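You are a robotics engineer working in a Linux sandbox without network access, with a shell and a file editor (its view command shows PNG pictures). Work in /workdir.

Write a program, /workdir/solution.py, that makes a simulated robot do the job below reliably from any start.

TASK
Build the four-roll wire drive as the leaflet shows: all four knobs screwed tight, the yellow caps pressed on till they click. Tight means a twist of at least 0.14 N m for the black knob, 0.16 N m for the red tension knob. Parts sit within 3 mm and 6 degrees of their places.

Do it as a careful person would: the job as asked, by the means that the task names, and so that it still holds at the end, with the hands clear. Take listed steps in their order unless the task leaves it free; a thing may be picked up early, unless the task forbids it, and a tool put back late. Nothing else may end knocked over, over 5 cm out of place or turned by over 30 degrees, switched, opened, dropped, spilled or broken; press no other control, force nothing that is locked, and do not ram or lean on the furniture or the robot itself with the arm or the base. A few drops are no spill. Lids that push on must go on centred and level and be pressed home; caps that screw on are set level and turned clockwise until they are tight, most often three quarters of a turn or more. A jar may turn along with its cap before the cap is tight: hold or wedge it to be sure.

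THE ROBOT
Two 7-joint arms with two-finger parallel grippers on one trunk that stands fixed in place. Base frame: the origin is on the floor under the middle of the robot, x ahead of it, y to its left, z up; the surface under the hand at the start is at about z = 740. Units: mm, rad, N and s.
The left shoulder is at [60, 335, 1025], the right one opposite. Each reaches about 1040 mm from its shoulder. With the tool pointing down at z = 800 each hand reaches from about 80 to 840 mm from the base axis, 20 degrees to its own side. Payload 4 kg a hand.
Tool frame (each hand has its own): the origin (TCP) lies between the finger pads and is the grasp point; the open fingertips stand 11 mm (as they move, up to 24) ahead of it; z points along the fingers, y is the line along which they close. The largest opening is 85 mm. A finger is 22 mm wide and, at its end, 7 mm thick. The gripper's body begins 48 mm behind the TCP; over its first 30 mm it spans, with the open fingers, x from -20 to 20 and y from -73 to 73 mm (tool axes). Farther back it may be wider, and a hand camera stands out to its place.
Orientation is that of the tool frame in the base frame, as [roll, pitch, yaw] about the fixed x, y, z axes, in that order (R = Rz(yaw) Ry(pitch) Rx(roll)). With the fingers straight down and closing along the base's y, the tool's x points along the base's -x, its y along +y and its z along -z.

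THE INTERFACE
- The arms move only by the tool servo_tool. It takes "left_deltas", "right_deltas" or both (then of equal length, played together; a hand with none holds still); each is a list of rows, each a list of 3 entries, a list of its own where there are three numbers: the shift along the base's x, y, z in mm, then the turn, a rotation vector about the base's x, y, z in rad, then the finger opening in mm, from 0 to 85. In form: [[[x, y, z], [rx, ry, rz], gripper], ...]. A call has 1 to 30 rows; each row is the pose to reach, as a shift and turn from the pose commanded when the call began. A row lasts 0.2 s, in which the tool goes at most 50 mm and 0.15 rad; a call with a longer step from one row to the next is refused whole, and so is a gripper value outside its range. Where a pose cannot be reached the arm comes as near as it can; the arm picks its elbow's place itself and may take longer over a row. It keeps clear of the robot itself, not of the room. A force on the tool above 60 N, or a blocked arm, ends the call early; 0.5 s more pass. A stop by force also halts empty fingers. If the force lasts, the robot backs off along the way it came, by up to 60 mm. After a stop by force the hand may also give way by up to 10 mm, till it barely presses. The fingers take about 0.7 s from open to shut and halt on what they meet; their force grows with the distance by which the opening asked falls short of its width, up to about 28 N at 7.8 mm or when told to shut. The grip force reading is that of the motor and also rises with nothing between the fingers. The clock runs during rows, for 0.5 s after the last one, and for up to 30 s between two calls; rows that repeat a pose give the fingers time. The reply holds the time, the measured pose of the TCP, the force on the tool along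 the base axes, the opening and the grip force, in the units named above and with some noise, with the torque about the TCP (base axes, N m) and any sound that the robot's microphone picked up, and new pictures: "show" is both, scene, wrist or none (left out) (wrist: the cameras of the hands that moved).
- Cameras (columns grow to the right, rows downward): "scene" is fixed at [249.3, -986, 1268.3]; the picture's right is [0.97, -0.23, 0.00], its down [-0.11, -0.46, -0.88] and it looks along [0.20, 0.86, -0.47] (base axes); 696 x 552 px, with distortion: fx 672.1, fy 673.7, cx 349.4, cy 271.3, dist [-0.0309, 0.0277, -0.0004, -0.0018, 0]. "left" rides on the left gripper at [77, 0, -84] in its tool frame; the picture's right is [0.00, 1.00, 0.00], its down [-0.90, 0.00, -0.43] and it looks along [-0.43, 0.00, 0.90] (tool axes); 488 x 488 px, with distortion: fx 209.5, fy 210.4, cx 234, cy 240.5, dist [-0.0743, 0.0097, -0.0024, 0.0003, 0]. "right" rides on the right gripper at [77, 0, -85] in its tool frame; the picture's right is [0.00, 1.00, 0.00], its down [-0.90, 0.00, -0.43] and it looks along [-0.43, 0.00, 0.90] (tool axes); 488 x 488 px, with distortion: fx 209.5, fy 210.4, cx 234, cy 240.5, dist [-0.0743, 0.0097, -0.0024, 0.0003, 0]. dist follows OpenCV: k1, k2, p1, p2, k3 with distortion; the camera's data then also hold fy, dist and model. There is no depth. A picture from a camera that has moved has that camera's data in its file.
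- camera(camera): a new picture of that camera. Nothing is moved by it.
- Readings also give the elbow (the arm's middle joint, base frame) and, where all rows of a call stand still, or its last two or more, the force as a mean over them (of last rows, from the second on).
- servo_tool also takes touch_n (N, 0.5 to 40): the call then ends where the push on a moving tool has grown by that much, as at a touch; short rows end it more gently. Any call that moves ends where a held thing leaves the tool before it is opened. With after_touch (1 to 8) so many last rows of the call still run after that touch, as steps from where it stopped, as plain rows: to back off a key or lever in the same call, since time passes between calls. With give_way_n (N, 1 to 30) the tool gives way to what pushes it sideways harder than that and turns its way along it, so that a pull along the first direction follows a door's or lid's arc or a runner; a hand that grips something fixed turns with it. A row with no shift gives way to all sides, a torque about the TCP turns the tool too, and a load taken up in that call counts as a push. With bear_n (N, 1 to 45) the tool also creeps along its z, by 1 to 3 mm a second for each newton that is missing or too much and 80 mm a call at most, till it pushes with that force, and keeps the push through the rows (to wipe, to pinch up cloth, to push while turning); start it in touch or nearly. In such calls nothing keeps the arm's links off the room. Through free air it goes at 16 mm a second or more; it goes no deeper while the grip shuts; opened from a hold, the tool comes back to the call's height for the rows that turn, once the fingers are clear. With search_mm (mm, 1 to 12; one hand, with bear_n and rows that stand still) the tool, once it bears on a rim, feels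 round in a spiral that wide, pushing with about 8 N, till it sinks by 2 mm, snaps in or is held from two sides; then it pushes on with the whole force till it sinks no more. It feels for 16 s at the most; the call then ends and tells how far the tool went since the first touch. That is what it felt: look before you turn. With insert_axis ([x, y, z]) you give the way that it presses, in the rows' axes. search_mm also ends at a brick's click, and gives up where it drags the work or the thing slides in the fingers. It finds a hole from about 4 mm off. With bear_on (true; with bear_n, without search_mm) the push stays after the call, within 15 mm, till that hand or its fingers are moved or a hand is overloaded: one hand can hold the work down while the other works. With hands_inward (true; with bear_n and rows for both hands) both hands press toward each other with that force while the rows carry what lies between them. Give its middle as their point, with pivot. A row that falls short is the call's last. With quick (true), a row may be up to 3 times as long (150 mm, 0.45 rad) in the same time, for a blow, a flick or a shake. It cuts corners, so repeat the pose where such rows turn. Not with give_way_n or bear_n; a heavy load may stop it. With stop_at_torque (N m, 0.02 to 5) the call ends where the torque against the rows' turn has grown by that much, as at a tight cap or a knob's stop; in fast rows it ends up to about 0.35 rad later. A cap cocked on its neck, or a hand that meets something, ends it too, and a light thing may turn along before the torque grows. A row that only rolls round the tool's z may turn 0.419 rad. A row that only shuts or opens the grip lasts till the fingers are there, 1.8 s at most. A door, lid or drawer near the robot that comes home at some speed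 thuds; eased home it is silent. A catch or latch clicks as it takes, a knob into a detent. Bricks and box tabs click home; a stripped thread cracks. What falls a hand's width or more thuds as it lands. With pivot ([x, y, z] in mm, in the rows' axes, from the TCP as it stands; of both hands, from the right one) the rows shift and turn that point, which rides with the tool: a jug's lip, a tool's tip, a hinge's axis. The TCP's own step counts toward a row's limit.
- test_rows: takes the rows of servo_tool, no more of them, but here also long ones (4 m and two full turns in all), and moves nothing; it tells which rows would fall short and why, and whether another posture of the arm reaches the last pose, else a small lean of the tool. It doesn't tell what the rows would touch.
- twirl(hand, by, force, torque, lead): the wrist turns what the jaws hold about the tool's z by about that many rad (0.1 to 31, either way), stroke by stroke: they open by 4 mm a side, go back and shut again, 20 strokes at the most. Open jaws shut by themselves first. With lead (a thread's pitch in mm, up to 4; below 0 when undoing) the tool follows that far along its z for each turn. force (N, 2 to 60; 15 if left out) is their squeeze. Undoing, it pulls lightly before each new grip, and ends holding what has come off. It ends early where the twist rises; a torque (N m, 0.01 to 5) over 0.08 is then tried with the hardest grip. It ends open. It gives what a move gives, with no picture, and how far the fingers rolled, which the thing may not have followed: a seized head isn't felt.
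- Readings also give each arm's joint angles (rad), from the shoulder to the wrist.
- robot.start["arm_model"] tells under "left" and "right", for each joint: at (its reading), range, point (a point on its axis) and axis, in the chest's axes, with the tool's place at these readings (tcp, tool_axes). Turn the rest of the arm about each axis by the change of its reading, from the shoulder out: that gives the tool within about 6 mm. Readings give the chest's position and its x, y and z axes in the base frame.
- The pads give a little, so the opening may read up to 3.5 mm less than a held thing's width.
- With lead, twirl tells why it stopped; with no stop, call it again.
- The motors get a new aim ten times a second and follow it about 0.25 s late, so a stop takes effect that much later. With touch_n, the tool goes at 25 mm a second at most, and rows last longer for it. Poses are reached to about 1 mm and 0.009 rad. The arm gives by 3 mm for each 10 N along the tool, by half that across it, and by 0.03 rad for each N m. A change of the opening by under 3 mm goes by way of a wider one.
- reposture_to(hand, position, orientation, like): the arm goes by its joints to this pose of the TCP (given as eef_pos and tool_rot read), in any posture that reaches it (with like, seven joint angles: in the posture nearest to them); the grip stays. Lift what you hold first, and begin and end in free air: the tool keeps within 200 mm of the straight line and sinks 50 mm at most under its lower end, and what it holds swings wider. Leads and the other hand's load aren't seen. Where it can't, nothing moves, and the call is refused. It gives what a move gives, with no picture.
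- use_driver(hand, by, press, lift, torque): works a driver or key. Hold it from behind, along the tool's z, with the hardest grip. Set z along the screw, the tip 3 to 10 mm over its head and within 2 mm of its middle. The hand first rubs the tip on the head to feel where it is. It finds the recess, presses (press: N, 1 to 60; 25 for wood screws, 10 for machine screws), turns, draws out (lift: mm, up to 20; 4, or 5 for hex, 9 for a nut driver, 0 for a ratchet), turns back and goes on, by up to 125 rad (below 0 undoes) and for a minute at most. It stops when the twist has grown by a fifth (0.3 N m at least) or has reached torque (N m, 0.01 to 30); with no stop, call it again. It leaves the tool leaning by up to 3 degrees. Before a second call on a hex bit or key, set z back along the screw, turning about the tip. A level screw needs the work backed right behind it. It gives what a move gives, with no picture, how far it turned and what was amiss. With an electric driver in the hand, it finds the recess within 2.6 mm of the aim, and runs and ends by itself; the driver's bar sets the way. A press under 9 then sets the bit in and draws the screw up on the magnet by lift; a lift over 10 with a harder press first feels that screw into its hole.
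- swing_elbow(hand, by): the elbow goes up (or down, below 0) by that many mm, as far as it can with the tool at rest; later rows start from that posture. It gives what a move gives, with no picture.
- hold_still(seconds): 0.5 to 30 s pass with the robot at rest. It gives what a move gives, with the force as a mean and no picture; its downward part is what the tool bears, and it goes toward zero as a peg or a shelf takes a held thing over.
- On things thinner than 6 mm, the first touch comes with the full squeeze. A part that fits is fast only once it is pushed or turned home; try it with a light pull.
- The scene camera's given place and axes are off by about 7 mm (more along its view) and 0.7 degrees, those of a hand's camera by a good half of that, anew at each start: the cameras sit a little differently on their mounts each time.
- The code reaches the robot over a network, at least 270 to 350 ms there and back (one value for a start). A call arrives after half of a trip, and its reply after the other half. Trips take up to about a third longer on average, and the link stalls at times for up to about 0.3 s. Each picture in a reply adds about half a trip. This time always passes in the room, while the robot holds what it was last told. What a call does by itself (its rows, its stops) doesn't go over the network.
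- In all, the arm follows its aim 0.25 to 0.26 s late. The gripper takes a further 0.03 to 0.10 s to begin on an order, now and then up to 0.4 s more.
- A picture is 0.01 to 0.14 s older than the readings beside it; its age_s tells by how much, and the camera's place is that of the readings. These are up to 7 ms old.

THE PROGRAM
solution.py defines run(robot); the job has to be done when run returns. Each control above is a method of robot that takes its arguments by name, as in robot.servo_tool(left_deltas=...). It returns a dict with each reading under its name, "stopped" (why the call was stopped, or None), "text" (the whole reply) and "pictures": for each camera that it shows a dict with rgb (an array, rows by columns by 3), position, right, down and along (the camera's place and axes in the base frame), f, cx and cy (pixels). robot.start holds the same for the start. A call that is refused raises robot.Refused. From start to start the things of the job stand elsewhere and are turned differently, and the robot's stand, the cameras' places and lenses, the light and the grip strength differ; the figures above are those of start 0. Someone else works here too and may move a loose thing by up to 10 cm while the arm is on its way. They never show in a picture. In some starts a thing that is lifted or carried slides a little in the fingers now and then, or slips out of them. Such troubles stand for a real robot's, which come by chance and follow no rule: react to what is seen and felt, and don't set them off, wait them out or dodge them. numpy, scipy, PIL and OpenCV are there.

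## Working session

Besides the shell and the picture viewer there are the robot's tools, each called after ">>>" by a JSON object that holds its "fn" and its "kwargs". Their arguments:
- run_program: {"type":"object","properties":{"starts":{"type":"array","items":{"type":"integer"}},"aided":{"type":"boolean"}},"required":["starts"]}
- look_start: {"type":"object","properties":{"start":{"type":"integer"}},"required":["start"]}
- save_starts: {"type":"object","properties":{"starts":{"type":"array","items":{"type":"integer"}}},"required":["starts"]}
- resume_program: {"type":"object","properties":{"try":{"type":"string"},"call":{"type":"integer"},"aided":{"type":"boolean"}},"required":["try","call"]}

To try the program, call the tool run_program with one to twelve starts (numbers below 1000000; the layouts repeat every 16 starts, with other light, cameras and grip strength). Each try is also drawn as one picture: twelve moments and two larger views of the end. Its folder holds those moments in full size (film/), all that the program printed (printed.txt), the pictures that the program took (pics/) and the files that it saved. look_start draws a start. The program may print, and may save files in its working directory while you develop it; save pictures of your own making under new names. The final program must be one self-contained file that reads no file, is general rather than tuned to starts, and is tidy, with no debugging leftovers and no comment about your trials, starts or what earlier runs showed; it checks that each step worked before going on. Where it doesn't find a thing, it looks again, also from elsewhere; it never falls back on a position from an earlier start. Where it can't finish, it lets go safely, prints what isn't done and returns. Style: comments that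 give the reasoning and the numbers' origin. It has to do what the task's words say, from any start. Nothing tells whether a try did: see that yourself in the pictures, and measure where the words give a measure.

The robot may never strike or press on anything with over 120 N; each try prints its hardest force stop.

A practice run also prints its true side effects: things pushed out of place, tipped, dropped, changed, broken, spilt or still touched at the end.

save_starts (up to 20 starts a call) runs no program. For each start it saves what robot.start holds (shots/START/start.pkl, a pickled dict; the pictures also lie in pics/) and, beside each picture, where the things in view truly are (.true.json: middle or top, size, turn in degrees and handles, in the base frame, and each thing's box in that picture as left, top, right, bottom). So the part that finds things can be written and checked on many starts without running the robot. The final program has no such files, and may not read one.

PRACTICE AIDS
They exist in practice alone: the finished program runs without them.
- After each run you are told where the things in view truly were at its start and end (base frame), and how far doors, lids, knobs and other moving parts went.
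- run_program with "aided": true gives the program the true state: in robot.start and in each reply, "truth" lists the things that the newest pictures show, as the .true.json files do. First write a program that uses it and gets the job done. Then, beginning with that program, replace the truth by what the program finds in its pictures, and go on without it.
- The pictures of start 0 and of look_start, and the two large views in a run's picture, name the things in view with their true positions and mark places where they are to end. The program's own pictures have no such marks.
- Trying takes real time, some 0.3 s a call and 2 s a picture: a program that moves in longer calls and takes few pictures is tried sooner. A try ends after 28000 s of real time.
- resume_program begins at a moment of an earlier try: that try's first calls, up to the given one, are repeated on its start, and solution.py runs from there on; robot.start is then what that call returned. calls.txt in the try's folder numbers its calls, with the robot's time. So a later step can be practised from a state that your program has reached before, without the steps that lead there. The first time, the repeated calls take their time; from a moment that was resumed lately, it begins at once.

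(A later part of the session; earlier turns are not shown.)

```bash
cd /workdir/dev; cat src/40_vision.py src/50_hand.py
```

```text
# ------------------------------------------------------------------- vision

BLUE = np.array([77, 99, 112.0])    # each camera is balanced to see the plate in this hue

# Colours as measured in balanced pictures: mean and spread of redness, yellowness and
# brightness, and the surfaces that may look so. Metal mirrors the room, black has a sheen.
PALETTE = [
    ((0.16, 0.24, 5.05), (0.04, 0.028, 0.25), dict(wood=1, bench=1)),
    ((0.2, 0.2, 4.45), (0.03, 0.035, 0.2), dict(wood=1, bench=1)),
    ((0.01, 0.24, 4.8), (0.05, 0.025, 0.25), dict(wood=0.5, green=1, bench=1)),
    ((-0.15, 0.24, 4.75), (0.045, 0.035, 0.3), dict(green=1, bench=1)),
    ((-0.08, 0.16, 4.2), (0.04, 0.04, 0.22), dict(green=1, bench=1)),
    ((-0.22, 0.0, 4.6), (0.05, 0.03, 0.35), dict(blue=1)),
    ((0.22, 0.58, 4.9), (0.1, 0.08, 0.35), dict(brass=1, yellow=0.7)),
    ((0.34, 0.43, 4.2), (0.05, 0.09, 0.22), dict(brass=1, yellow=0.5)),
    ((0.16, 0.9, 5.1), (0.08, 0.12, 0.35), dict(brass=0.7, yellow=1)),
    ((0.02, 0.55, 5.2), (0.05, 0.12, 0.2), dict(brass=0.9, yellow=1)),
    ((-0.01, 0.32, 5.2), (0.035, 0.06, 0.13), dict(brass=0.9, yellow=1)),
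    ((0.92, -0.35, 4.25), (0.13, 0.1, 0.35), dict(red=1)),
    ((0.02, 0.06, 5.35), (0.03, 0.028, 0.15), dict(white=1, steel=0.9, pin=0.6)),
    ((0.07, 0.12, 4.8), (0.04, 0.03, 0.28), dict(white=1, steel=0.8, pin=1, black=0.2)),
    ((0.02, 0.02, 5.1), (0.04, 0.03, 0.22), dict(white=0.9, steel=1, pin=1, black=0.3)),
    ((0.05, 0.0, 4.6), (0.045, 0.035, 0.15), dict(white=0.5, steel=1, pin=1, black=0.8)),
    ((0.07, -0.02, 4.1), (0.05, 0.045, 0.22), dict(white=0.2, steel=0.5, pin=1, black=1)),
]
SURFACES = sorted({surface for _, _, surfaces in PALETTE for surface in surfaces} | {"hole"})


def traits(rgb):
    """Redness, yellowness and brightness."""
    r, g, b = np.moveaxis(np.log(np.float32(rgb) + 10), -1, 0)
    return np.array([r - g, g - b - (r - g) / 2, g])


def sample(image, pixels, how=cv2.INTER_LINEAR):
    grid = np.float32(pixels).reshape(-1, pixels.shape[-2], 2)
    return cv2.remap(image, grid, None, how).reshape(pixels.shape[:-1] + image.shape[2:])


class View:
    """One picture of a hand's camera."""

    def __init__(self, picture, hand):
        self.picture, self.hand, self.gap = picture, hand, round(hand.gap)
        axes = np.column_stack([picture[name] for name in ("right", "down", "along")])
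        self.given = pose_of(picture["position"], turn(rotvec_of(axes)))
        self.tool = self.given @ inverse(CAMERA)
        self.focal = np.array([picture["f"], picture["fy"]])
        self.centre = np.array([picture["cx"], picture["cy"]])

    @property
    def pose(self):
        return self.given @ self.hand.mount

    @property
    def eye(self):
        return self.pose[:3, 3]

    def project(self, points):
        """Pixels of base-frame points, by OpenCV's lens model."""
        local = (points - self.eye) @ self.pose[:3, :3]
        x, y = np.clip(local[..., :2] / np.maximum(local[..., 2:], 1), -3, 3).T
        k1, k2, p1, p2, k3 = self.picture["dist"]
        r = x * x + y * y
        radial = 1 + r * (k1 + r * (k2 + r * k3))
        bent = [x * radial + 2 * p1 * x * y + p2 * (r + 2 * x * x),
                y * radial + 2 * p2 * x * y + p1 * (r + 2 * y * y)]
        return np.array(bent).T * self.focal + self.centre

    def on_level(self, pixels, z):
        """Where the rays through these pixels meet the level z."""
        bent = ((pixels - self.centre) / self.focal).reshape(-1, 1, 2)
        flat = cv2.undistortPoints(bent, np.eye(3), np.array(self.picture["dist"]))[:, 0]
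        rays = np.c_[flat, np.ones(len(flat))] @ self.pose[:3, :3].T
        return self.eye + rays * (z - self.eye[2]) / np.minimum(rays[:, 2:], -0.01)

    def fill(self, canvas, points, value, origin=(0, 0)):
        """Paints the convex hull of the points, placed to a sixteenth of a pixel."""
        pixels = np.round((self.project(points) - origin) * 16).astype(np.int32)
        cv2.fillConvexPoly(canvas, cv2.convexHull(pixels), value, cv2.LINE_8, 4)

    @cached_property
    def clear(self):
        """1 where the hand's own fingers do not hide the room."""
        mask = np.ones(self.picture["rgb"].shape[:2], np.uint8)
        for piece in finger_pieces(self.gap):
            self.fill(mask, apply(self.tool, piece), 0)
        return cv2.erode(mask, np.ones((5, 5)), borderValue=0, borderType=cv2.BORDER_CONSTANT)

    def sees(self, pixels):
        return sample(self.clear, pixels, cv2.INTER_NEAREST) > 0

    @cached_property
    def layers(self):
        """For each surface, how much each pixel looks like it (0 to 255)."""
        seen = traits(self.picture["rgb"] * self.hand.gain)
        likely = np.array([sum(((trait - m) / s) ** 2 for trait, m, s in zip(seen, mean, spread))
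                           for mean, spread, _ in self.hand.palette])
        likely = (1 + likely / 4) ** -4     # heavy tails, for the blends along edges
        looks = np.float32([[surfaces.get(surface, 0.7 if surface == "hole" else 0)
                             for _, _, surfaces in self.hand.palette] for surface in SURFACES])
        return np.uint8(np.tensordot(looks, likely / likely.sum(0), 1) * 255)

    def blind_to(self, known):
        """This view without the colours that the known (solid, pose) pairs account for."""
        due = np.zeros_like(self.layers)
        for solid, pose in known:
            self.fill(due[SURFACES.index(solid.colour)], apply(pose, solid.corners), 1)
        explained = np.max(self.layers * ndimage.maximum_filter(due, (1, 3, 3)), 0)
        view = copy(self)
        view.layers = self.layers - np.minimum(self.layers, explained)
        return view

    def likeness(self, surfaces, pixels):
        """How much the pixels look like the surfaces with these indices (0 to 1)."""
        _, rows, columns = self.layers.shape
        stacked = pixels + np.multiply.outer(surfaces, (0, rows))
        return sample(self.layers.reshape(-1, columns), stacked) / 255


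class Edges:
    """Points on the outlines and creases of a shape, as far as a view shows them.

    Screens are (solid, pose) pairs that may stand in the way.
    """

    def __init__(self, solids, pose, view, screens=()):
        eye = apply(inverse(pose), view.eye)
        found = []
        for solid in solids:
            facing = (solid.normals @ eye > solid.offsets)[solid.faces]
            outline = facing[:, 0] != facing[:, 1]
            keep = np.flatnonzero(outline | facing.all(1) & solid.sharp)
            for other in solids:
                if other is not solid:      # an edge vanishes even in front of its own colour
                    t = other.entry(eye, solid.points[keep])
                    keep = keep[np.isinf(t) if other.colour == solid.colour else t > 0.995]
            found.append((solid.points[keep], solid.tangents[keep], solid.outward[keep],
                          np.full(len(keep), SURFACES.index(solid.colour)), outline[keep]))
        points, tangents, outward, surfaces, outline = map(np.concatenate, zip(*found))
        world = apply(pose, [points, points + 0.1 * tangents, points + 0.1 * outward])
        pixels, ahead, beside = view.project(world)
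        normals = unit(ahead - pixels)[:, ::-1] * (1, -1)
        normals *= np.sign(np.sum(normals * (beside - pixels), 1, keepdims=True))
        keep = view.sees(pixels)
        for solid, place in screens:
            back = inverse(place)
            keep &= solid.entry(apply(back, view.eye), apply(back, world[0])) > 0.99
        self.view, self.count = view, keep.sum()
        self.points, self.pixels, self.normals, self.surfaces, self.outline = (
            array[keep] for array in (world[0], pixels, normals, surfaces, outline))

    def pulls(self):
        """By how many pixels each edge moves outward for a mm along each base axis."""
        nudged = self.view.project(self.points + 0.1 * np.eye(3)[:, None])
        return np.sum((nudged - self.pixels) * self.normals, 2).T / 0.1

    def contrasts(self, shifts):
        """For each shift of the shape, how much its colour falls off across its outline."""
        view, middle = self.view, self.points.mean(0)
        pixels = self.pixels + (view.project(middle + shifts) - view.project(middle))[:, None]
        inner, outer = (view.likeness(self.surfaces, pixels + way * self.normals)
                        for way in (-2, 2))
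        return (inner - 0.7 * outer) @ self.outline

    def offsets(self, reach):
        """How far along each normal the picture's edge lies (pixels), and how sure it is."""
        steps = np.arange(-reach - 2, reach + 2.01, 0.5)
        pixels = self.pixels + self.normals * steps[:, None, None]
        rgb = sample(self.view.picture["rgb"], pixels, cv2.INTER_CUBIC) * self.view.hand.gain
        slope = rgb[2:] - rgb[:-2]
        # A change of hue counts for more than one of brightness, which shadows also make.
        strength = np.linalg.norm(slope - 0.6 * slope.mean(2, keepdims=True), axis=2)
        before, here, after = strength[1:-3], strength[2:-2], strength[3:-1]
        own = self.view.likeness(self.surfaces, pixels)
        suits = (0.25 + own[:-6]) * (1.25 - own[6:] * self.outline)
        near = np.exp(-0.5 * (steps[3:-3, None] / reach) ** 2)
        best = np.argmax(here * suits * near * (here >= np.maximum(before, after)), 0)
        before, here, after, level = (array[best, np.arange(self.count)]
                                      for array in (before, here, after, rgb[3:-3, :, 1]))
        peak = np.clip((before - after) / np.minimum(before - 2 * here + after, -1e-6), -1, 1)
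        return steps[3:-3][best] + peak / 4, np.minimum(here / (4 + 0.08 * level), 1)

    def hits(self):
        """How well the picture shows an edge just at each point (0 to 1)."""
        offsets, sure = self.offsets(2)
        return sure * np.exp(-(offsets / 0.9) ** 2)


def shown_edges(solids, pose, views, screens):
    found = (Edges(solids, pose, view, screens) for view in views)
    return [edges for edges in found if edges.count]


def slide(solids, pose, views, shifts, screens=()):
    """The pose, moved by that one of the shifts which suits the colours best."""
    total = sum(edges.contrasts(shifts) for edges in shown_edges(solids, pose, views, screens))
    return moved(pose, shifts[np.argmax(total - 0.01 * np.linalg.norm(shifts, axis=1))])


def fit(solids, pose, views, spread, reaches, axes=np.eye(3), screens=(), hands=()):
    """The pose, near the given one, whose edges match the views best.

    Spread is how far the pose may be off: three shifts and three turns, along
    the given axes. Each reach (pixels) is one round of searching for edges.
    The camera mounts of the listed hands are fitted along with the pose.
    """
    spread = np.r_[spread, [4, 4, 4, 0.01, 0.01, 0.01] * len(hands)]    # the task's figures
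    stiffness = 1 / np.maximum(spread, 1e-5) ** 2
    total = np.zeros(len(spread))
    for reach in reaches:
        middle = apply(pose, solids[0].middle)
        found = []
        for edges in shown_edges(solids, pose, views, screens):
            pulls, view = edges.pulls(), edges.view
            columns = [pulls @ axes, np.cross(edges.points - middle, pulls) @ axes]
            for hand in hands:
                seen = -view.pose[:3, :3] * (hand is view.hand)
                columns += [pulls @ seen, np.cross(edges.points - view.eye, pulls) @ seen]
            found.append((np.hstack(columns), *edges.offsets(reach)))
        if not found:
            break
        slopes, offsets, sure = map(np.concatenate, zip(*found))
        step = np.zeros(len(spread))
        for scale in reach * np.array([1, 0.5, 0.3, 0.2, 0.2, 0.2]):    # outliers fade out
            weighted = slopes.T * sure / (1 + ((offsets - slopes @ step) / scale) ** 2)
            step = np.linalg.solve(weighted @ slopes + np.diag(stiffness),
                                   weighted @ offsets - stiffness * total)
        total += step
        pose = pose_of(middle + axes @ step[:3], turn(axes @ step[3:6])) @ moved(pose, -middle)
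        for hand, change in zip(hands, step[6:].reshape(-1, 6)):
            hand.mount = hand.mount @ pose_of(change[:3], turn(change[3:]))
    return pose


@dataclass(order=True)
class Match:
    """How well a shape at a pose accounts for some views."""
    merit: float    # ranks rivals: the area (mm^2) explained, with a bonus for each edge found
    colour: float   # the share of its area that has its colour
    edges: float    # the share of its edges that the views show
    pose: np.ndarray = field(compare=False)
    kind: Kind = field(compare=False)

    @property
    def good(self):
        return self.colour > 0.4 and self.edges > 0.3 and self.colour + self.edges > 0.9


def bore_sign(pose, view):
    """Above 0 if a view shows the dark bore in the foot of a cap, below 0 if it is missing."""
    sight = unit(apply(inverse(pose), view.eye))
    pixels = view.project(apply(pose, np.outer((-6, -1, 1, 6), unit(np.cross(sight, EZ)))))
    if sight[2] > -0.3 or not view.sees(pixels).all():
        return 0
    light = np.log(sample(view.picture["rgb"], pixels).sum(1) + 10.0)
    return -sight[2] * (min(light @ (0.5, -0.5, -0.5, 0.5), 0.4) - 0.13)


def judge(kind, pose, views, screens=(), backdrop=None):
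    """The Match of a part. Backdrop tells which pixels would show something else without it."""
    solids = kind.solids
    merit, colours, hits = 0, [[0]], [[0]]
    for edges in shown_edges(solids, pose, views, screens):
        view = edges.view
        hits.append(edges.hits())
        corners = view.project(apply(pose, np.vstack([solid.corners for solid in solids])))
        low, high = np.int32(np.clip([corners.min(0) - 1, corners.max(0) + 2], 0, len(view.clear)))
        labels = np.zeros((high - low)[::-1], np.uint8)
        for solid in sorted(solids, key=lambda solid: -norm(apply(pose, solid.middle) - view.eye)):
            if solid.colour != "hole":
                view.fill(labels, apply(pose, solid.corners), SURFACES.index(solid.colour) + 1, low)
        labels *= view.clear[low[1]:high[1], low[0]:high[0]]
        pixels = np.argwhere(labels)[:, ::-1] + low
        own = view.layers[labels[labels > 0] - 1, pixels[:, 1], pixels[:, 0]] / 255
        colours.append(own)
        telling = backdrop(view, pixels) if backdrop and len(pixels) else True
        area = ((view.eye[2] - BENCH_Z) / view.focal[0]) ** 2      # of a pixel
        merit += area * np.sum(own - np.where(telling, 0.4, 0.75)) + 4 * np.sum(hits[-1] - 0.3)
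        if kind.clicks:
            merit += 500 * bore_sign(pose, view)
    return Match(merit / max(len(views), 1), np.concatenate(colours).mean(),
                 np.concatenate(hits).mean(), pose, kind)


# ----------------------------------------------------------------- the arms

UPPER_ARM, FOREARM, WRIST = 420.8, 314.3, 309.5     # from robot.start["arm_model"]
ROW_SHIFT, ROW_TURN, ROW_ROLL = 45, 0.14, 0.41      # just inside servo_tool's limits
MAX_ROWS = 30
MAX_ROLL = 2.7      # the last joint's range, less what the elbow's swing may use up


def tool_axes(heading, lean=(0, 0, 0)):
    """Fingers down with the camera toward the heading, then turned by lean."""
    return turn(lean) @ turn(EZ * heading) @ np.diag([1.0, -1, -1])


def way_out(tool):
    """The direction nearest to upward in which the pads can slide off a part."""
    return unit(EZ - tool[2, 1] * tool[:3, 1])


def paced(way, stride=ROW_SHIFT):
    """A pose for each row along a way of (place, lean, heading); it starts and ends gently."""
    shifts, leans, rolls = (np.linalg.norm(part, axis=1)
                            for part in np.split(np.diff(way, axis=0), (3, 6), axis=1))
    rows = np.r_[0, np.cumsum(np.maximum(shifts / stride, (leans + rolls) / ROW_TURN))]
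    count = int(np.ceil(rows[-1] + 1.5))
    steps = np.minimum(1, np.minimum(np.arange(1, count + 1) / 2, np.arange(count, 0, -1) / 3))
    times = np.cumsum(steps) / steps.sum() * rows[-1]
    stops = np.column_stack([np.interp(times, rows, column) for column in np.transpose(way)])
    return [pose_at(stop) for stop in stops]


def pose_at(stop):
    return pose_of(stop[:3], tool_axes(stop[6], stop[3:6]))


@dataclass
class Load:
    """A part in the fingers."""
    part: Part
    handle: Handle
    grip: np.ndarray    # the tool's pose in the part's frame


class Hand:
    """One arm with its gripper and camera."""

    def __init__(self, robot, name):
        self.robot, self.name, self.reply = robot, name, robot.start
        self.side = 1 if name == "left" else -1
        self.shoulder = np.array([60, 332 * self.side, 1025.0])
        self.mount = np.eye(4)      # from the camera's given pose to its true one
        self.gain = np.ones(3)      # white balance
        self.palette = list(PALETTE)
        self.bias = np.zeros(3)     # from the TCP's reading to where the camera's place puts it
        self.opening = WIDE_OPEN
        self.load = None
        self.clicked = False
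        self.aim = self.pose        # rows count from the pose commanded last
        self.view = View(robot.start["pictures"][name], self)

    def reading(self, key):
        return np.array(self.reply[f"{self.name}_{key}"], float)

    @property
    def pose(self):
        rot = Rotation.from_euler("xyz", self.reading("tool_rot")).as_matrix()
        return pose_of(self.reading("eef_pos") + self.bias, rot)

    @property
    def gap(self):
        return float(self.reading("finger_gap"))

    @property
    def roll(self):
        return self.stance(self.aim)[4]

    @property
    def twist(self):
        """How far the upper arm has rolled from its plain posture."""
        return abs(self.reading("joint angles")[2])

    @property
    def held(self):
        """Its load, as a Part at the pose that it has now."""
        return Part(self.load.part.kind, self.pose @ inverse(self.load.grip))

    def stance(self, pose):
        """With the elbow up: the wrist's distance and bearing, and its three joints' angles."""
        wrist = apply(pose, -WRIST * EZ) - self.shoulder
        reach, bearing = norm(wrist), np.arctan2(wrist[1], wrist[0])
        corner = (FOREARM ** 2 + reach ** 2 - UPPER_ARM ** 2) / (2 * FOREARM * reach)
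        pitch = np.arccos(wrist[2] / reach) + np.arccos(np.clip(corner, -1, 1))
        rot = (turn(EZ * bearing) @ turn(EY * pitch)).T @ pose[:3, :3]
        return (reach, bearing, np.arctan2(rot[1, 2], rot[0, 2]), angle_between(rot[:, 2], EZ),
                np.arctan2(rot[2, 1], rot[2, 0]))

    def strain(self, pose):
        """0 for an easy pose, more near a limit of the arm or near the trunk, inf beyond."""
        reach, _, swivel, bend, roll = self.stance(pose)
        wrist, camera = apply(pose, [-WRIST * EZ, CAMERA[:3, 3]])
        spare = np.array([(reach - 275) / 40, (720 - reach) / 40, (1.7 - abs(swivel)) / 0.5,
                          (bend - 0.2) / 0.3, (1.98 - bend) / 0.25, (MAX_ROLL - abs(roll)) / 0.3,
                          (wrist[0] - 200) / 80, (camera[0] - 170) / 60])
        return np.inf if spare.min() < 0 else np.maximum(1 - spare, 0).sum()

    def span(self, start, end):
        """Two poses as (place, lean, heading), to turn the way which the last joint allows."""
        ends = []
        for pose in (start, end):
            _, bearing, _, _, roll = self.stance(pose)
            if abs(roll) > 2.9:     # half a turn, as at the start: the joint tells which way round
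                roll = np.copysign(np.pi, -self.side * self.reading("joint angles")[6])
            lean = swing(-EZ, pose[:3, 2])
            heading = bearing + roll + wrap(yaw_of(lean.T @ pose[:3, :3]) - bearing - roll)
            ends.append(np.r_[pose[:3, 3], rotvec_of(lean), heading])
        change = wrap(ends[1][6] - ends[0][6])
        if abs(change) < 0.3 and norm((end - start)[:3, 3]) < 100:
            ends[1][6] = ends[0][6] + change
        return np.array(ends)

    def line(self, start, end, stride=ROW_SHIFT):
        return paced(self.span(start, end), stride)

    def rows(self, path):
        rows, spin = [], np.zeros(3)
        for pose in path:
            short = rotvec_of(pose[:3, :3] @ self.aim[:3, :3].T)
            long = short - 2 * np.pi * unit(short)
            spin = short if norm(short - spin) <= norm(long - spin) else long
            rows.append([(pose - self.aim)[:3, 3].tolist(), spin.tolist(), float(self.opening)])
        return {f"{self.name}_deltas": rows}

    def take(self, reply, aim):
        """Notes a reply, and keeps track of the pose that the robot is aiming at.

        A stop or a pose out of reach resets that aim. The arm follows it within
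        about 1 mm and 0.009 rad, so whatever is off by more is an error of the aim.
        """
        self.reply = reply
        self.clicked |= "snap" in reply["text"]
        if self.name in reply.get("pictures", ()):
            self.view = View(reply["pictures"][self.name], self)
            bias = self.view.tool[:3, 3] - self.reading("eef_pos")
            aim, self.bias = moved(aim, bias - self.bias), bias
        off = np.r_[(self.pose - aim)[:3, 3], rotvec_of(self.pose[:3, :3] @ aim[:3, :3].T)]
        play = np.repeat([1.2, 0.009], 3)
        if reply["stopped"]:
            play *= (np.abs(off) < 2 * play) * ("measured one" not in reply["stopped"])
        off -= np.clip(off, -play, play)
        self.aim = moved(aim, off[:3], turn(off[3:]))

    def follow(self, path, **options):
        return play({self: path}, **options)

    def move(self, goal, stride=ROW_SHIFT, **options):
        return self.follow(self.line(self.aim, goal, stride), **options)

    def lower(self, goal, push, stride=4):
        """Goes down to a goal, or till it pushes so hard (N). Gives the height that is left.

        A jolt can pass for a touch, so only a second touch at the same height counts.
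        """
        left = (self.pose - goal)[2, 3]
        for _ in range(4):
            self.move(goal, stride, touch_n=push)
            before, left = left, (self.pose - goal)[2, 3]
            if left < 2 or left > before - 1.5:
                break
        return left

    def reposture(self, joints):
        """Goes by the joints to the posture nearest to these angles, and ends where it was."""
        try:
            reply = self.robot.reposture_to(hand=self.name, like=joints,
                                            position=self.reading("eef_pos").tolist(),
                                            orientation=self.reading("tool_rot").tolist())
        except self.robot.Refused:      # nothing has moved, and the arm can work on as it is
            return
        self.take(reply, self.pose)

    def let_go(self):
        """Opens the fingers, draws them off the part and takes a picture."""
        self.load, self.opening = None, min(self.gap + 8, WIDE_OPEN)
        away = moved(self.aim, way_out(self.aim) * 40)
        self.follow([self.aim] + self.line(self.aim, away, 25) + [away], show="wrist")

    def holds(self):
        """Whether its load is still between the pads, which give by 3.5 mm at most."""
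        return self.load is not None and self.gap > self.load.handle.width - 4

    def measure_grip(self):
        """Updates the load's place in the fingers from the last picture. False if it is askew.

        The pads fix it along the closing line. Its height is known from the grip,
        better than one picture can tell it, unless it has clearly slid since.
        """
        load, view = self.load, self.view
        kind, expected = load.part.kind, view.tool @ inverse(load.grip)
        spin = 0.01 if load.handle.headings else 0.3

        def seen(sink, tip, reaches):
            spread = (2, 0.2, sink, 0.005, tip, spin)
            pose = fit(kind.solids, expected, [view], spread, reaches, view.tool[:3, :3])
            return judge(kind, pose, [view])

        firm, slid = seen(0.3, 0.03, (5, 3, 2, 2)), seen(3, 0.1, (9, 7, 5, 3, 2, 2))
        has_slid = any(apart(slid.pose, expected) > (2.5, 0.1)) and slid.edges > firm.edges + 0.08
        match = slid if has_slid else firm
        log('held', *[(np.r_[(view.tool[:3, :3].T @ (apply(m.pose, kind.middle) - apply(expected, kind.middle)))[::2], (view.tool[:3, :3].T @ rotvec_of(m.pose[:3, :3] @ expected[:3, :3].T))[1], m.edges]).round(2) for m in (firm, slid)], 'SLID' * int(has_slid), truth_near(apply(match.pose, kind.middle)))  # DEV
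        note('held', kind=KINDS.index(kind), grip=load.grip, handle=(kind.handles + [load.handle]).index(load.handle))  # DEV
        change = inverse(expected) @ match.pose
        if match.edges < 0.3 or tilt_of(change) > 0.2 or norm(change[:3, 3]) > 8:
            return False
        load.grip = inverse(match.pose) @ view.tool
        return True


def play(paths, show=None, **options):
    """Takes hands along their paths together. Gives the reason if that was stopped."""
    length = max(map(len, paths.values()))
    for start in range(0, length, MAX_ROWS):
        steps = range(start, min(start + MAX_ROWS, length))
        pieces = {hand: [path[min(step, len(path) - 1)] for step in steps]
                  for hand, path in paths.items() if path}
        if show and steps.stop == length:
            options["show"] = show
        for hand, piece in pieces.items():
            options.update(hand.rows(piece))
        try:
            reply = hand.robot.servo_tool(**options)
        except hand.robot.Refused as refusal:
            raise Setback(f"a move was refused: {refusal}") from refusal
        for hand, piece in pieces.items():
            hand.take(reply, piece[-1])
        if reply["stopped"]:
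            return reply["stopped"]
    return None


def check(stopped):
    if stopped:
        raise Setback(stopped.split(";")[0])
```

```bash
cd /workdir/dev; cat src/60_bench.py src/65_finder.py
```

```text
# ---------------------------------------------------------------- the bench

CELL = 2    # of the maps. Their frame is the plate's, as it stood at first.
GRID = np.stack(np.meshgrid(np.arange(-320, 440, CELL), np.arange(-640, 680, CELL),
                            indexing="ij"), -1)
LEAFLET_SLOPE = 1.75    # pictures from two sides show it leaning back by 30 degrees
LEAFLET_HEIGHT = 290
CLUTTER_HEIGHT = 80     # taken for all else that is larger than a part
TOO_LARGE = np.array([(60, 60), (20, 200)])     # rectangles that no part fills


def bounding_box(points):
    """Middle, (length, width) and direction of the smallest rectangle round the points."""
    middle, size, degrees = cv2.minAreaRect(np.float32(points))
    yaw = np.radians(degrees) + QUARTER * (size[0] < size[1])
    return np.array(middle), np.sort(size)[::-1], yaw


def largest(mask):
    """The largest connected piece of a mask."""
    labels, _ = ndimage.label(mask)
    return labels == 1 + np.bincount(labels.ravel(), minlength=2)[1:].argmax()


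def spanned(mask):
    """The upright rectangle that a mask fills, gaps and stray cells aside."""
    lines = []
    for axis in (1, 0):
        counts = mask.sum(axis)
        lines.append(largest(counts > 0.15 * counts.max()))
    return np.outer(*lines)


def joined(seed, mask):
    """All of a mask that hangs together with the seed."""
    return ndimage.binary_propagation(seed, mask=mask)


def cells(points):
    """The indices into a map for points in its frame."""
    index = np.round((np.asarray(points)[..., :2] - GRID[0, 0]) / CELL).astype(int)
    return tuple(np.moveaxis(np.clip(index, 0, np.array(GRID.shape[:2]) - 1), -1, 0))


def find_plate(views):
    """The plate's rough pose from its blue top, or None if no view shows all of it."""
    z = BENCH_Z + BENCH_DROP
    found = []
    for view in views:
        r, g, b = cv2.split(cv2.GaussianBlur(np.float32(view.picture["rgb"]), (0, 0), 1) + 4)
        blue = largest((b > 1.28 * r) & (b > 1.05 * g) & (b > 50) & (view.clear > 0))
        if blue.any():
            pixels = np.argwhere(blue)[:, ::-1]
            middle, size, yaw = bounding_box(view.on_level(pixels, z)[:, :2])
            found.append((norm(size[::-1] - PLATE_SIZE), middle, wrap(yaw + QUARTER, np.pi)))
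    misfit, middle, yaw = min(found, key=first, default=(np.inf, 0, 0))
    return pose_of((*middle, z), turn(EZ * yaw)) if misfit < 25 else None


def learn_colours(hand, plate, views):
    """Balances a camera on the plate, and adds the colours that depend on the light.

    Strong light bleaches the board and the tops of the light parts, till they look alike.
    """
    def colours(xs, ys, z):
        points = apply(plate, lattice(xs, ys, (z,)))
        return np.vstack([sample(view.picture["rgb"], pixels)[view.sees(pixels)]
                          for view in views for pixels in [view.project(points)]])

    wood = colours(np.r_[-170:120:10], np.r_[-350:-170:10, 190:370:10], -BOARD_DROP)
    gain = BLUE / np.median(colours(np.r_[-50:50:10], np.r_[-110:110:10], 0), 0)
    hand.gain = gain * 157 / np.median(wood[:, 1] * gain[1])    # the palette's brightness for it
    wood = traits(wood * hand.gain).T
    richness = wood @ (0.5, 1, 0)       # 0.27 or more where it is not bleached
    for share, spread in ((1, (0.03, 0.025, 0.2)), (0.3, (0.02, 0.016, 0.15))):
        mean = np.median(wood[richness <= np.quantile(richness, share)], 0)
        doubt = np.clip(1 - mean @ (0.5, 1, 0) / 0.27, 0, 0.5)
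        hand.palette.append((mean, spread, dict(wood=1, bench=1, white=doubt, steel=doubt,
                                                brass=doubt, yellow=doubt)))
    pixels = np.vstack([view.picture["rgb"][::2, ::2].reshape(-1, 3) for view in views])
    brightest = pixels[pixels[:, 2] >= np.quantile(pixels[:, 2], 0.99)]
    glare = np.median(traits(brightest * hand.gain), 1)
    hand.palette.append((glare, (0.02, 0.018, 0.2), dict(white=1, steel=1, pin=0.6, brass=0.9)))


def calibrate(hands, plate, views):
    """Sets each camera's colours and mount, and gives the plate's exact pose."""
    for hand in hands:
        learn_colours(hand, plate, [view for view in views if view.hand is hand])
    near = [view for view in views if abs(view.eye[1] - plate[1, 3]) < 350]
    for solids, reaches in ((PLATE[:1], (14, 10, 7)), (PLATE, (5, 3, 2, 2))):
        plate = fit(solids, plate, near, (20, 20, 20, 0, 0, 0.1), reaches, hands=hands)
    return moved(plate, EZ * 0.4)       # its rounded edge makes it look that much lower


class Bench:
    """The plate's pose, maps of the heights round it, and the parts."""

    def __init__(self, plate, views):
        self.plate, self.frame, self.to_map = plate, plate, inverse(plate)
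        self.loose, self.fitted = [], []
        looks, seen = self.from_above(views)
        on_plate = np.all(np.abs(GRID) <= np.array(PLATE_SIZE) / 2, -1)
        board = spanned(on_plate | (looks["wood"] > 0.5))
        self.corners = GRID[board].min(0) - CELL / 2, GRID[board].max(0) + CELL / 2
        self.ground = np.where(board, -BOARD_DROP, -BENCH_DROP)
        self.fixed = self.ground.astype(float)
        top = np.maximum.accumulate(spanned(looks["bench"] > 0.5))  # its far edge is out of sight
        top = ndimage.binary_erosion(top, iterations=2)
        self.add_obstacles(top & seen & (looks["green"] < 0.5) & (self.beyond(GRID).max(2) > 6))
        self.open = top & ~ndimage.binary_dilation(on_plate | (self.fixed > self.ground))

    @property
    def screens(self):
        return [(solid, self.plate) for solid in HOUSING]

    def hides(self, view, points):
        """Which points the housing hides from a view."""
        back = inverse(self.plate)
        eye, points = apply(back, view.eye), apply(back, points)
        return np.any([solid.entry(eye, points) < 1 for solid in HOUSING], 0)

    def track(self, views, *others):
        """Measures the plate again, since it stands loose. Gives the motion that it has made."""
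        def measured(pose):
            pose = fit(PLATE, pose, views, (5, 5, 0, 0, 0, 0.03), (5, 3, 2, 2), screens=screens)
            hits = [edges.hits() for edges in shown_edges(PLATE, pose, views, screens)]
            return np.hstack([0, *hits]).mean(), pose

        screens, rough = bodies([*self.fitted, *others]), find_plate(views)
        rough = self.plate if rough is None else at_height(rough, self.plate[2, 3])
        rough = fit(PLATE[:1], rough, views, (20, 20, 0, 0, 0, 0.1), (14, 10, 7), screens=screens)
        share, pose = max(measured(self.plate), measured(rough), key=first)
        log('track' if apart(pose, self.plate)[0] < 2 and share > 0.4 else 'TRACK', (pose - self.frame)[:2, 3].round(1), round(np.degrees(yaw_of(pose @ self.to_map)), 2), round(share, 2))  # DEV
        if share < 0.3:     # of its edges; in the right place it is about 0.6
            raise Setback("the base plate is not where it was")
        motion, self.plate = pose @ inverse(self.plate), pose
        for part in self.fitted:
            part.pose = motion @ part.pose
        return motion

    def from_above(self, views):
        """Maps of each surface just over the board, and of where they are known.

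        Every part on the board or on the bench cuts that level, so all views
        agree on its foot there, while its top smears out. Steep views count most.
        """
        points = apply(self.frame, np.dstack([GRID, np.full(GRID.shape[:2], 2 - BOARD_DROP)]))
        total, weights = 0, 1e-6
        for view in views:
            pixels = view.project(points)
            steep = unit(view.eye - points)[..., 2]
            seen = view.sees(pixels) & (steep > 0.55)
            seen[seen] = ~self.hides(view, points[seen])
            weight = np.float32(seen * steep ** 4)
            total = total + weight * [sample(layer, pixels) for layer in view.layers]
            weights = weights + weight
        return dict(zip(SURFACES, total / (255 * weights))), weights > 0.4

    def add_obstacles(self, covered):
        """Enters all that is larger than a part: the leaflet behind the plate, and clutter."""
        wide = np.any([ndimage.maximum_filter(ndimage.minimum_filter(covered, size), size)
                       for size in TOO_LARGE // CELL], 0)
        whole = joined(wide, ndimage.binary_opening(covered, iterations=3))
        leaflet = joined(largest(wide & (np.abs(GRID[..., 1]) < 150)), whole)
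        clutter = joined(whole & ~leaflet, ndimage.binary_opening(covered))
        self.fixed[ndimage.binary_dilation(clutter, iterations=3)] = CLUTTER_HEIGHT - BENCH_DROP
        if not leaflet.any():
            return
        # Medians find the line of its foot even where a part lies against it.
        columns = np.flatnonzero(leaflet.any(0))
        x, y = GRID[leaflet.argmax(0)[columns], columns].T
        step = len(columns) // 4
        slope = np.median((x[step:] - x[:-step]) / (y[step:] - y[:-step]))
        behind = (GRID @ (1, -slope) - np.median(x - slope * y)) / np.hypot(1, slope)
        sideways = GRID @ unit((slope, 1))
        foot = sideways[leaflet & (behind > 4) & (behind < 20)]
        under = np.maximum(foot.min() - sideways, sideways - foot.max()) < 4 + 0.1 * behind
        sheet = np.minimum(2 - BOARD_DROP + LEAFLET_SLOPE * behind, LEAFLET_HEIGHT - BENCH_DROP)
        self.fixed[under] = np.maximum(self.fixed, sheet)[under]
        self.foot = slope, np.median(x - slope * y), foot.min(), foot.max()  # DEV

    def heights(self, parts):
        """A map of all that is fixed, of the plate, and of these parts."""
        heights = self.fixed.copy()
        for solid, pose in [(solid, self.plate) for solid in PLATE] + bodies(parts):
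            corners = apply(self.to_map @ pose, solid.corners)
            outline = cv2.convexHull(np.int32(np.transpose(cells(corners)[::-1])))
            left, top, width, height = cv2.boundingRect(outline)
            window = heights[top:top + height, left:left + width]
            canvas = np.zeros(window.shape, np.uint8)
            inside = cv2.fillConvexPoly(canvas, outline - (left, top), 1) > 0
            window[inside] = np.maximum(window[inside], corners[:, 2].max())
        return heights

    def beyond(self, points):
        """How far points in the maps' frame lie beyond each of the board's four edges."""
        low, high = self.corners
        return np.concatenate([points[..., :2] - high, low - points[..., :2]], -1)

    def backdrop(self, view, pixels):
        """Which pixels look at the open bench, and not at the floor, the plate or the leaflet."""
        hits = view.on_level(pixels, self.plate[2, 3] - BENCH_DROP)
        return self.open[cells(apply(self.to_map, hits))]

    def best_views(self, views, point, count):
        """The nearest views that show a point."""
        def shows(view):
            near = point + lattice((-8, 8), (-8, 8), (0,))
            return view.sees(view.project(near)).all() and not self.hides(view, near).any()
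        return sorted(filter(shows, views), key=lambda view: norm(view.eye - point))[:count]

    def works(self, aside=None):
        """The (solid, pose) pairs of all that belongs on the plate by now, one part aside."""
        parts = [part for part in self.fitted if part is not aside]
        return [(solid, self.plate) for solid in PLATE[1:]] + bodies(parts)

    def sidestep(self, part):
        """The shortest shift that takes a part out from under the plate's rim, and 4 mm on."""
        points, ways = apply(inverse(self.plate) @ part.pose, part.kind.points), circle(4)
        depths = np.tile(PLATE_SIZE, 2) / 2 + 4 - (points[:, :2] @ ways.T).min(0)
        below = points[:, 2].mean() < -15
        return self.plate[:3, :2] @ ways[depths.argmin()] * max(depths.min(), 0) * below

    def vacant(self, steps):
        """Those of the steps whose seats are empty."""
        return [(kind, seat) for kind, seat in steps if not any(
            part.kind is kind and part.sits_on(self.plate @ seat) for part in self.fitted)]

    def missing(self):
        """The kinds of which fewer parts are known than the kit has."""
        return [kind for kind in KINDS
                if sum(part.kind is kind for part in self.fitted + self.loose) < len(kind.seats)]

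    def admit(self, new):
        """Adds a part, if any. Of two in one place, or more than the kit has, the worst goes."""
        parts, self.loose = filter(None, self.loose + [new]), []
        for part in sorted(parts, key=lambda part: -part.merit):
            if part.kind in self.missing() and not any(map(part.overlaps, self.loose)):
                self.loose.append(part)


# -------------------------------------------------------- finding the parts

ROAM = 14       # how far a part may be from the middle of its patch
RESTS = [turn(axis * QUARTER) for axis in (0 * EX, EX, EY, 2 * EX)]     # ways to lie
DICE = np.random.default_rng(0)
DEV = type('Dev', (), dict(best=None))  # DEV


def grounded(kind, pose, level):
    """The pose, raised or lowered till the part touches a level."""
    return moved(pose, EZ * (level - apply(pose, kind.points)[:, 2].min()))


def leans(pose):
    return np.abs(pose[2, :3]).max() < 1 - 1e-6


def guesses(kind, patch, whole):
    """The different level poses of a part at a patch, which may or may not be the whole of it."""
    middle, size, yaw = bounding_box(patch)
    tried = []
    for rest, eighth in itertools.product(RESTS, range(8)):
        rot = turn(EZ * eighth * np.pi / 4) @ rest
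        extent = np.ptp(kind.points @ rot.T, axis=0)
        sides = np.ptp(kind.points @ rest.T, axis=0)[:2]
        smear = 0.2 * extent[2]     # a tall part's top adds to its patch, and so do shadows
        misfit = np.any(np.abs(extent[:2] + smear - size) > 11 + smear + 0.2 * extent[:2])
        if whole and (misfit or eighth % 2 and sides.max() > 1.3 * sides.min()):
            continue
        pose = pose_of(-rot @ kind.middle, rot)
        form = kind.form(pose)
        if not any(np.allclose(form, other, atol=0.9) for other in tried):
            tried.append(form)
            yield pose_of((*middle, 0), turn(EZ * yaw)) @ pose


class Finder:
    """Finds and measures the parts."""

    def __init__(self, bench):
        self.bench = bench

    def supported(self, kind, pose):
        """Whether a part can lie so, if the board's edges are known to 3 mm."""
        local = apply(self.bench.to_map @ pose, kind.points)
        beyond, height = self.bench.beyond(local).max(1), local[:, 2] + BOARD_DROP
        if np.any((beyond < -3) & (height < -2)):
            return False
        if leans(pose):
            return np.any((beyond < 3) & (height < 2))
        return height.min() < -2 or beyond.mean() < 3

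    def rests(self, kind, pose):
        """The ways to lie near a level pose: on the board, on the bench, or across the edge."""
        bench, middle = self.bench, apply(pose, kind.middle)
        near = apply(bench.to_map @ pose, kind.points)[::8, None, :2] + ROAM * circle(4)
        levels = bench.plate[2, 3] + np.unique(bench.ground[cells(near)])
        found = [grounded(kind, pose, level) for level in levels]
        if len(levels) > 1:
            hinge = (EY, -EX, -EY, EX)[bench.beyond(apply(bench.to_map, middle)).argmax()]
            length = np.ptp(apply(pose, kind.points) @ np.cross(hinge, EZ))
            for share in (0.5, 0.9):    # of its length that reaches beyond the edge
                rot = turn(hinge * np.arctan2(BENCH_DROP - BOARD_DROP, share * length))
                found.append(grounded(kind, turned_about(pose, middle, rot), levels[0]))
        return found

    def settle(self, kind, pose, views, reaches, may_lean=False):
        """The Match of a part that rests near a pose, on the same level."""
        level, screens = apply(pose, kind.points)[:, 2].min(), self.bench.screens
        if may_lean:
            pose = fit(kind.solids, pose, views, (8, 8, 2, 0.2, 0.2, 0.4), reaches, screens=screens)
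            pose, reaches = grounded(kind, pose, level), reaches[-1:]
        pose = fit(kind.solids, pose, views, (8, 8, 0, 0, 0, 0.4), reaches, screens=screens)
        match = judge(kind, pose, views, screens, self.bench.backdrop)
        # The freedom to lean always makes for a slightly better fit, so it has to earn its place.
        doubt = 0.06 * leans(pose) + 0.15 * (not self.supported(kind, pose))
        return replace(match, merit=match.merit * (1 - doubt))

    def identify(self, patch, views, kinds, whole=True):
        """The part that explains a patch best, as a whole or in some of it, or None."""
        steps = np.arange(-ROAM, ROAM + 1, 2) if whole else np.arange(-36, 37, 3)
        shifts, screens = lattice(steps, steps, (0,)), self.bench.screens
        rivals = [self.settle(kind, slide(kind.solids, rest, views, shifts, screens), views, (3,))
                  for kind in kinds for pose in guesses(kind, patch, whole)
                  for rest in self.rests(kind, self.bench.frame @ pose)]
        rivals = [self.settle(rival.kind, rival.pose, views, (4, 3, 2), leans(rival.pose))
                  for rival in sorted(rivals)[-6:]]
        rivals += [self.settle(rival.kind, rival.pose, views, (4, 3, 2, 2), may_lean=True)
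                   for rival in sorted(rivals)[-2:]]
        # Only its axle tells one end of a pressure arm from the other.
        rivals += [self.settle(rival.kind, rival.pose @ pose_of(rot=turn(EZ * np.pi)), views, (2,))
                   for rival in sorted(rivals)[-2:] if rival.kind.period > np.pi]
        best = max(rivals, default=None)
        DEV.rivals, DEV.best = sorted(rivals)[::-1], best  # DEV
        return Part(best.kind, best.pose, views, best.merit) if best and best.good else None

    def patches(self, covered):
        """The pieces of a map, each as a mask, that no known part accounts for."""
        known = self.bench.heights(self.bench.loose) > self.bench.fixed
        unknown = covered & ~ndimage.binary_dilation(known, iterations=2)
        labels, count = ndimage.label(ndimage.binary_opening(unknown))
        masks = sorted((labels == label for label in range(1, count + 1)), key=np.sum)[::-1]
        return [mask for mask in masks if mask.sum() * CELL ** 2 > 50]      # a quarter of a cap

    def take_stock(self, views, dropped=()):
        """Finds the loose parts anew, from the patches that their feet cover.

        At first each patch is taken for one whole part. But parts may touch, and
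        glare may hide some of one, so what is still missing is sought in the rest.
        A part of one of the dropped kinds may also lie on the plate, or lean on something.
        """
        def leads(wanted):
            for mask in self.patches(covered & bench.open):
                colours = {colour for colour in looks if looks[colour][mask].mean() > 0.25}
                kinds = [kind for kind in wanted
                         if any(solid.colour in colours - {"hole", "pin"} for solid in kind.solids)]
                middle = apply(bench.frame, (*GRID[mask].mean(0), 10 - BOARD_DROP))
                near = bench.best_views(views, middle, 4)
                if len(near) > 1:       # in a single view, a flat mark can pass for a part
                    yield GRID[mask], near, kinds

        bench = self.bench
        bench.loose = []
        looks, seen = bench.from_above(views)
        covered = ndimage.binary_fill_holes((looks["bench"] < 0.35) & seen & bench.open)
        for kind in dropped:
            bench.admit(StraySearch(bench, kind, views).on_plate())
        for whole in (True, False, True):
            for patch, near, kinds in leads(bench.missing()):
                bench.admit(self.identify(patch, near, kinds, whole))
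        for patch, near, kinds in leads([kind for kind in bench.missing() if kind in dropped]):
            for kind in kinds:
                bench.admit(StraySearch(bench, kind, near).find(patch, 18 - BOARD_DROP))

    def review(self, part, view):
        """Measures a loose part again in a close view. False if it is no longer there.

        One view tells little about height, so that comes from all views together.
        """
        if part.stray:
            match = StraySearch(self.bench, part.kind, [view] + part.views).refine(part.pose)
            DEV.best = match  # DEV
            part.pose = match.pose
            return match.good
        patch = apply(self.bench.to_map @ part.pose, part.kind.points)[:, :2]
        found = self.identify(patch, [view] + part.views[:3], [part.kind])
        if not found:
            return False
        match = self.settle(part.kind, found.pose, [view], (5, 3, 2))
        DEV.best = match  # DEV
        if not match.good or apart(match.pose, found.pose)[0] > 3:
            return False
        part.pose, part.views = match.pose, found.views
        return True

    def seated(self, part, views):
        """Whether the views show a part at its pose on the plate, and all the way down."""
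        kind, screens = part.kind, self.bench.works(part)
        aside = 1 if len(views) > 1 else 0.1    # one view cannot tell a shift from a rise
        spread = (aside, aside, 5, 0, 0, 0 if kind.period else 0.3)
        pose = fit(kind.solids, part.pose, views, spread, (5, 3, 2, 2), screens=screens)
        DEV.best = judge(kind, pose, views, screens); DEV.rise = (pose - part.pose)[2, 3] if DEV.best.good else np.inf  # DEV
        return abs((pose - part.pose)[2, 3]) < 2.5 and judge(kind, pose, views, screens).good


class StraySearch:
    """Seeks a part that has fallen, and may lie at any height and angle."""

    def __init__(self, bench, kind, views):
        self.bench, self.kind = bench, kind
        self.views = sorted(views, key=lambda view: norm(view.eye - bench.plate[:3, 3]))[:6]
        self.works, self.heights = bench.works(), bench.heights(bench.fitted)
        known = [*bench.screens, *self.works, (LETTERING, bench.plate)]
        self.blind = [view.blind_to(known) for view in self.views]
        DEV.blind, DEV.best, DEV.rivals = self.blind, None, []  # DEV

    def on_plate(self):
        """The part, or None, where most views show its colour over the plate without a reason."""
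        space = np.moveaxis(np.mgrid[-70:71:3, -135:136:3, 3:50:3], 0, -1)
        points, colour = apply(self.bench.plate, space), SURFACES.index(self.kind.solids[0].colour)
        votes = np.mean([sample(view.layers[colour] * view.clear, view.project(points))
                         for view in self.blind], 0)
        votes = ndimage.gaussian_filter(votes / 255, 1)
        DEV.votes = votes  # DEV
        if votes.max() < 0.15:
            return None
        cloud = apply(self.bench.to_map,
                      points[joined(votes == votes.max(), votes > 0.6 * votes.max())])
        return self.find(cloud[:, :2], cloud[:, 2].mean(), self.kind.seats)

    def refine(self, pose):
        """The Match near a pose. It has no merit if the part would float, or be inside others."""
        kind, views, works = self.kind, self.views, self.works
        pose = fit(kind.solids, pose, views, (8, 8, 8, 0.4, 0.4, 0.4), (6, 4, 3, 2), screens=works)
        match = judge(kind, pose, views, works)
        merit = (match.merit + judge(kind, pose, self.blind, works).merit) / 2
        local = apply(self.bench.to_map @ pose, kind.points)
        over = local[:, 2] - self.heights[cells(local)]
        rests = over.min() < 5 and np.minimum(over, 0).mean() > -3
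        return replace(match, merit=merit if rests else -np.inf)

    def shaken(self, pose):
        """A pose that is off by about as much as a fit can make good."""
        shift, spin = DICE.normal(0, [[4], [0.5]], (2, 3))
        return moved(turned_about(pose, apply(pose, self.kind.middle), turn(spin)), shift)

    def find(self, patch, height, places=()):
        """The part, or None. Fits begin at a patch and at places on the plate, and are varied."""
        kind, plate, frame = self.kind, self.bench.plate, self.bench.frame
        shifts = lattice(np.r_[-30:31:3], np.r_[-30:31:3], np.r_[-12:13:4])
        starts = [slide(kind.solids, frame @ moved(pose, EZ * height), self.views + self.blind,
                        shifts, self.works) for pose in guesses(kind, patch, whole=False)]
        rivals = [self.refine(pose) for pose in starts + [plate @ pose for pose in places]]
        for count in (8, 6, 4, 2, 1):
            parents = sorted(rivals)[-count:] * (24 // count)
            rivals += [self.refine(self.shaken(parent.pose)) for parent in parents]
        best = max(rivals)
        DEV.rivals, DEV.best = sorted(rivals)[::-1], best  # DEV
        sure = best.good and best.merit > 0 and best.edges > 0.42   # some edges match by chance
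        return Part(kind, best.pose, self.views, best.merit, stray=True) if sure else None
```

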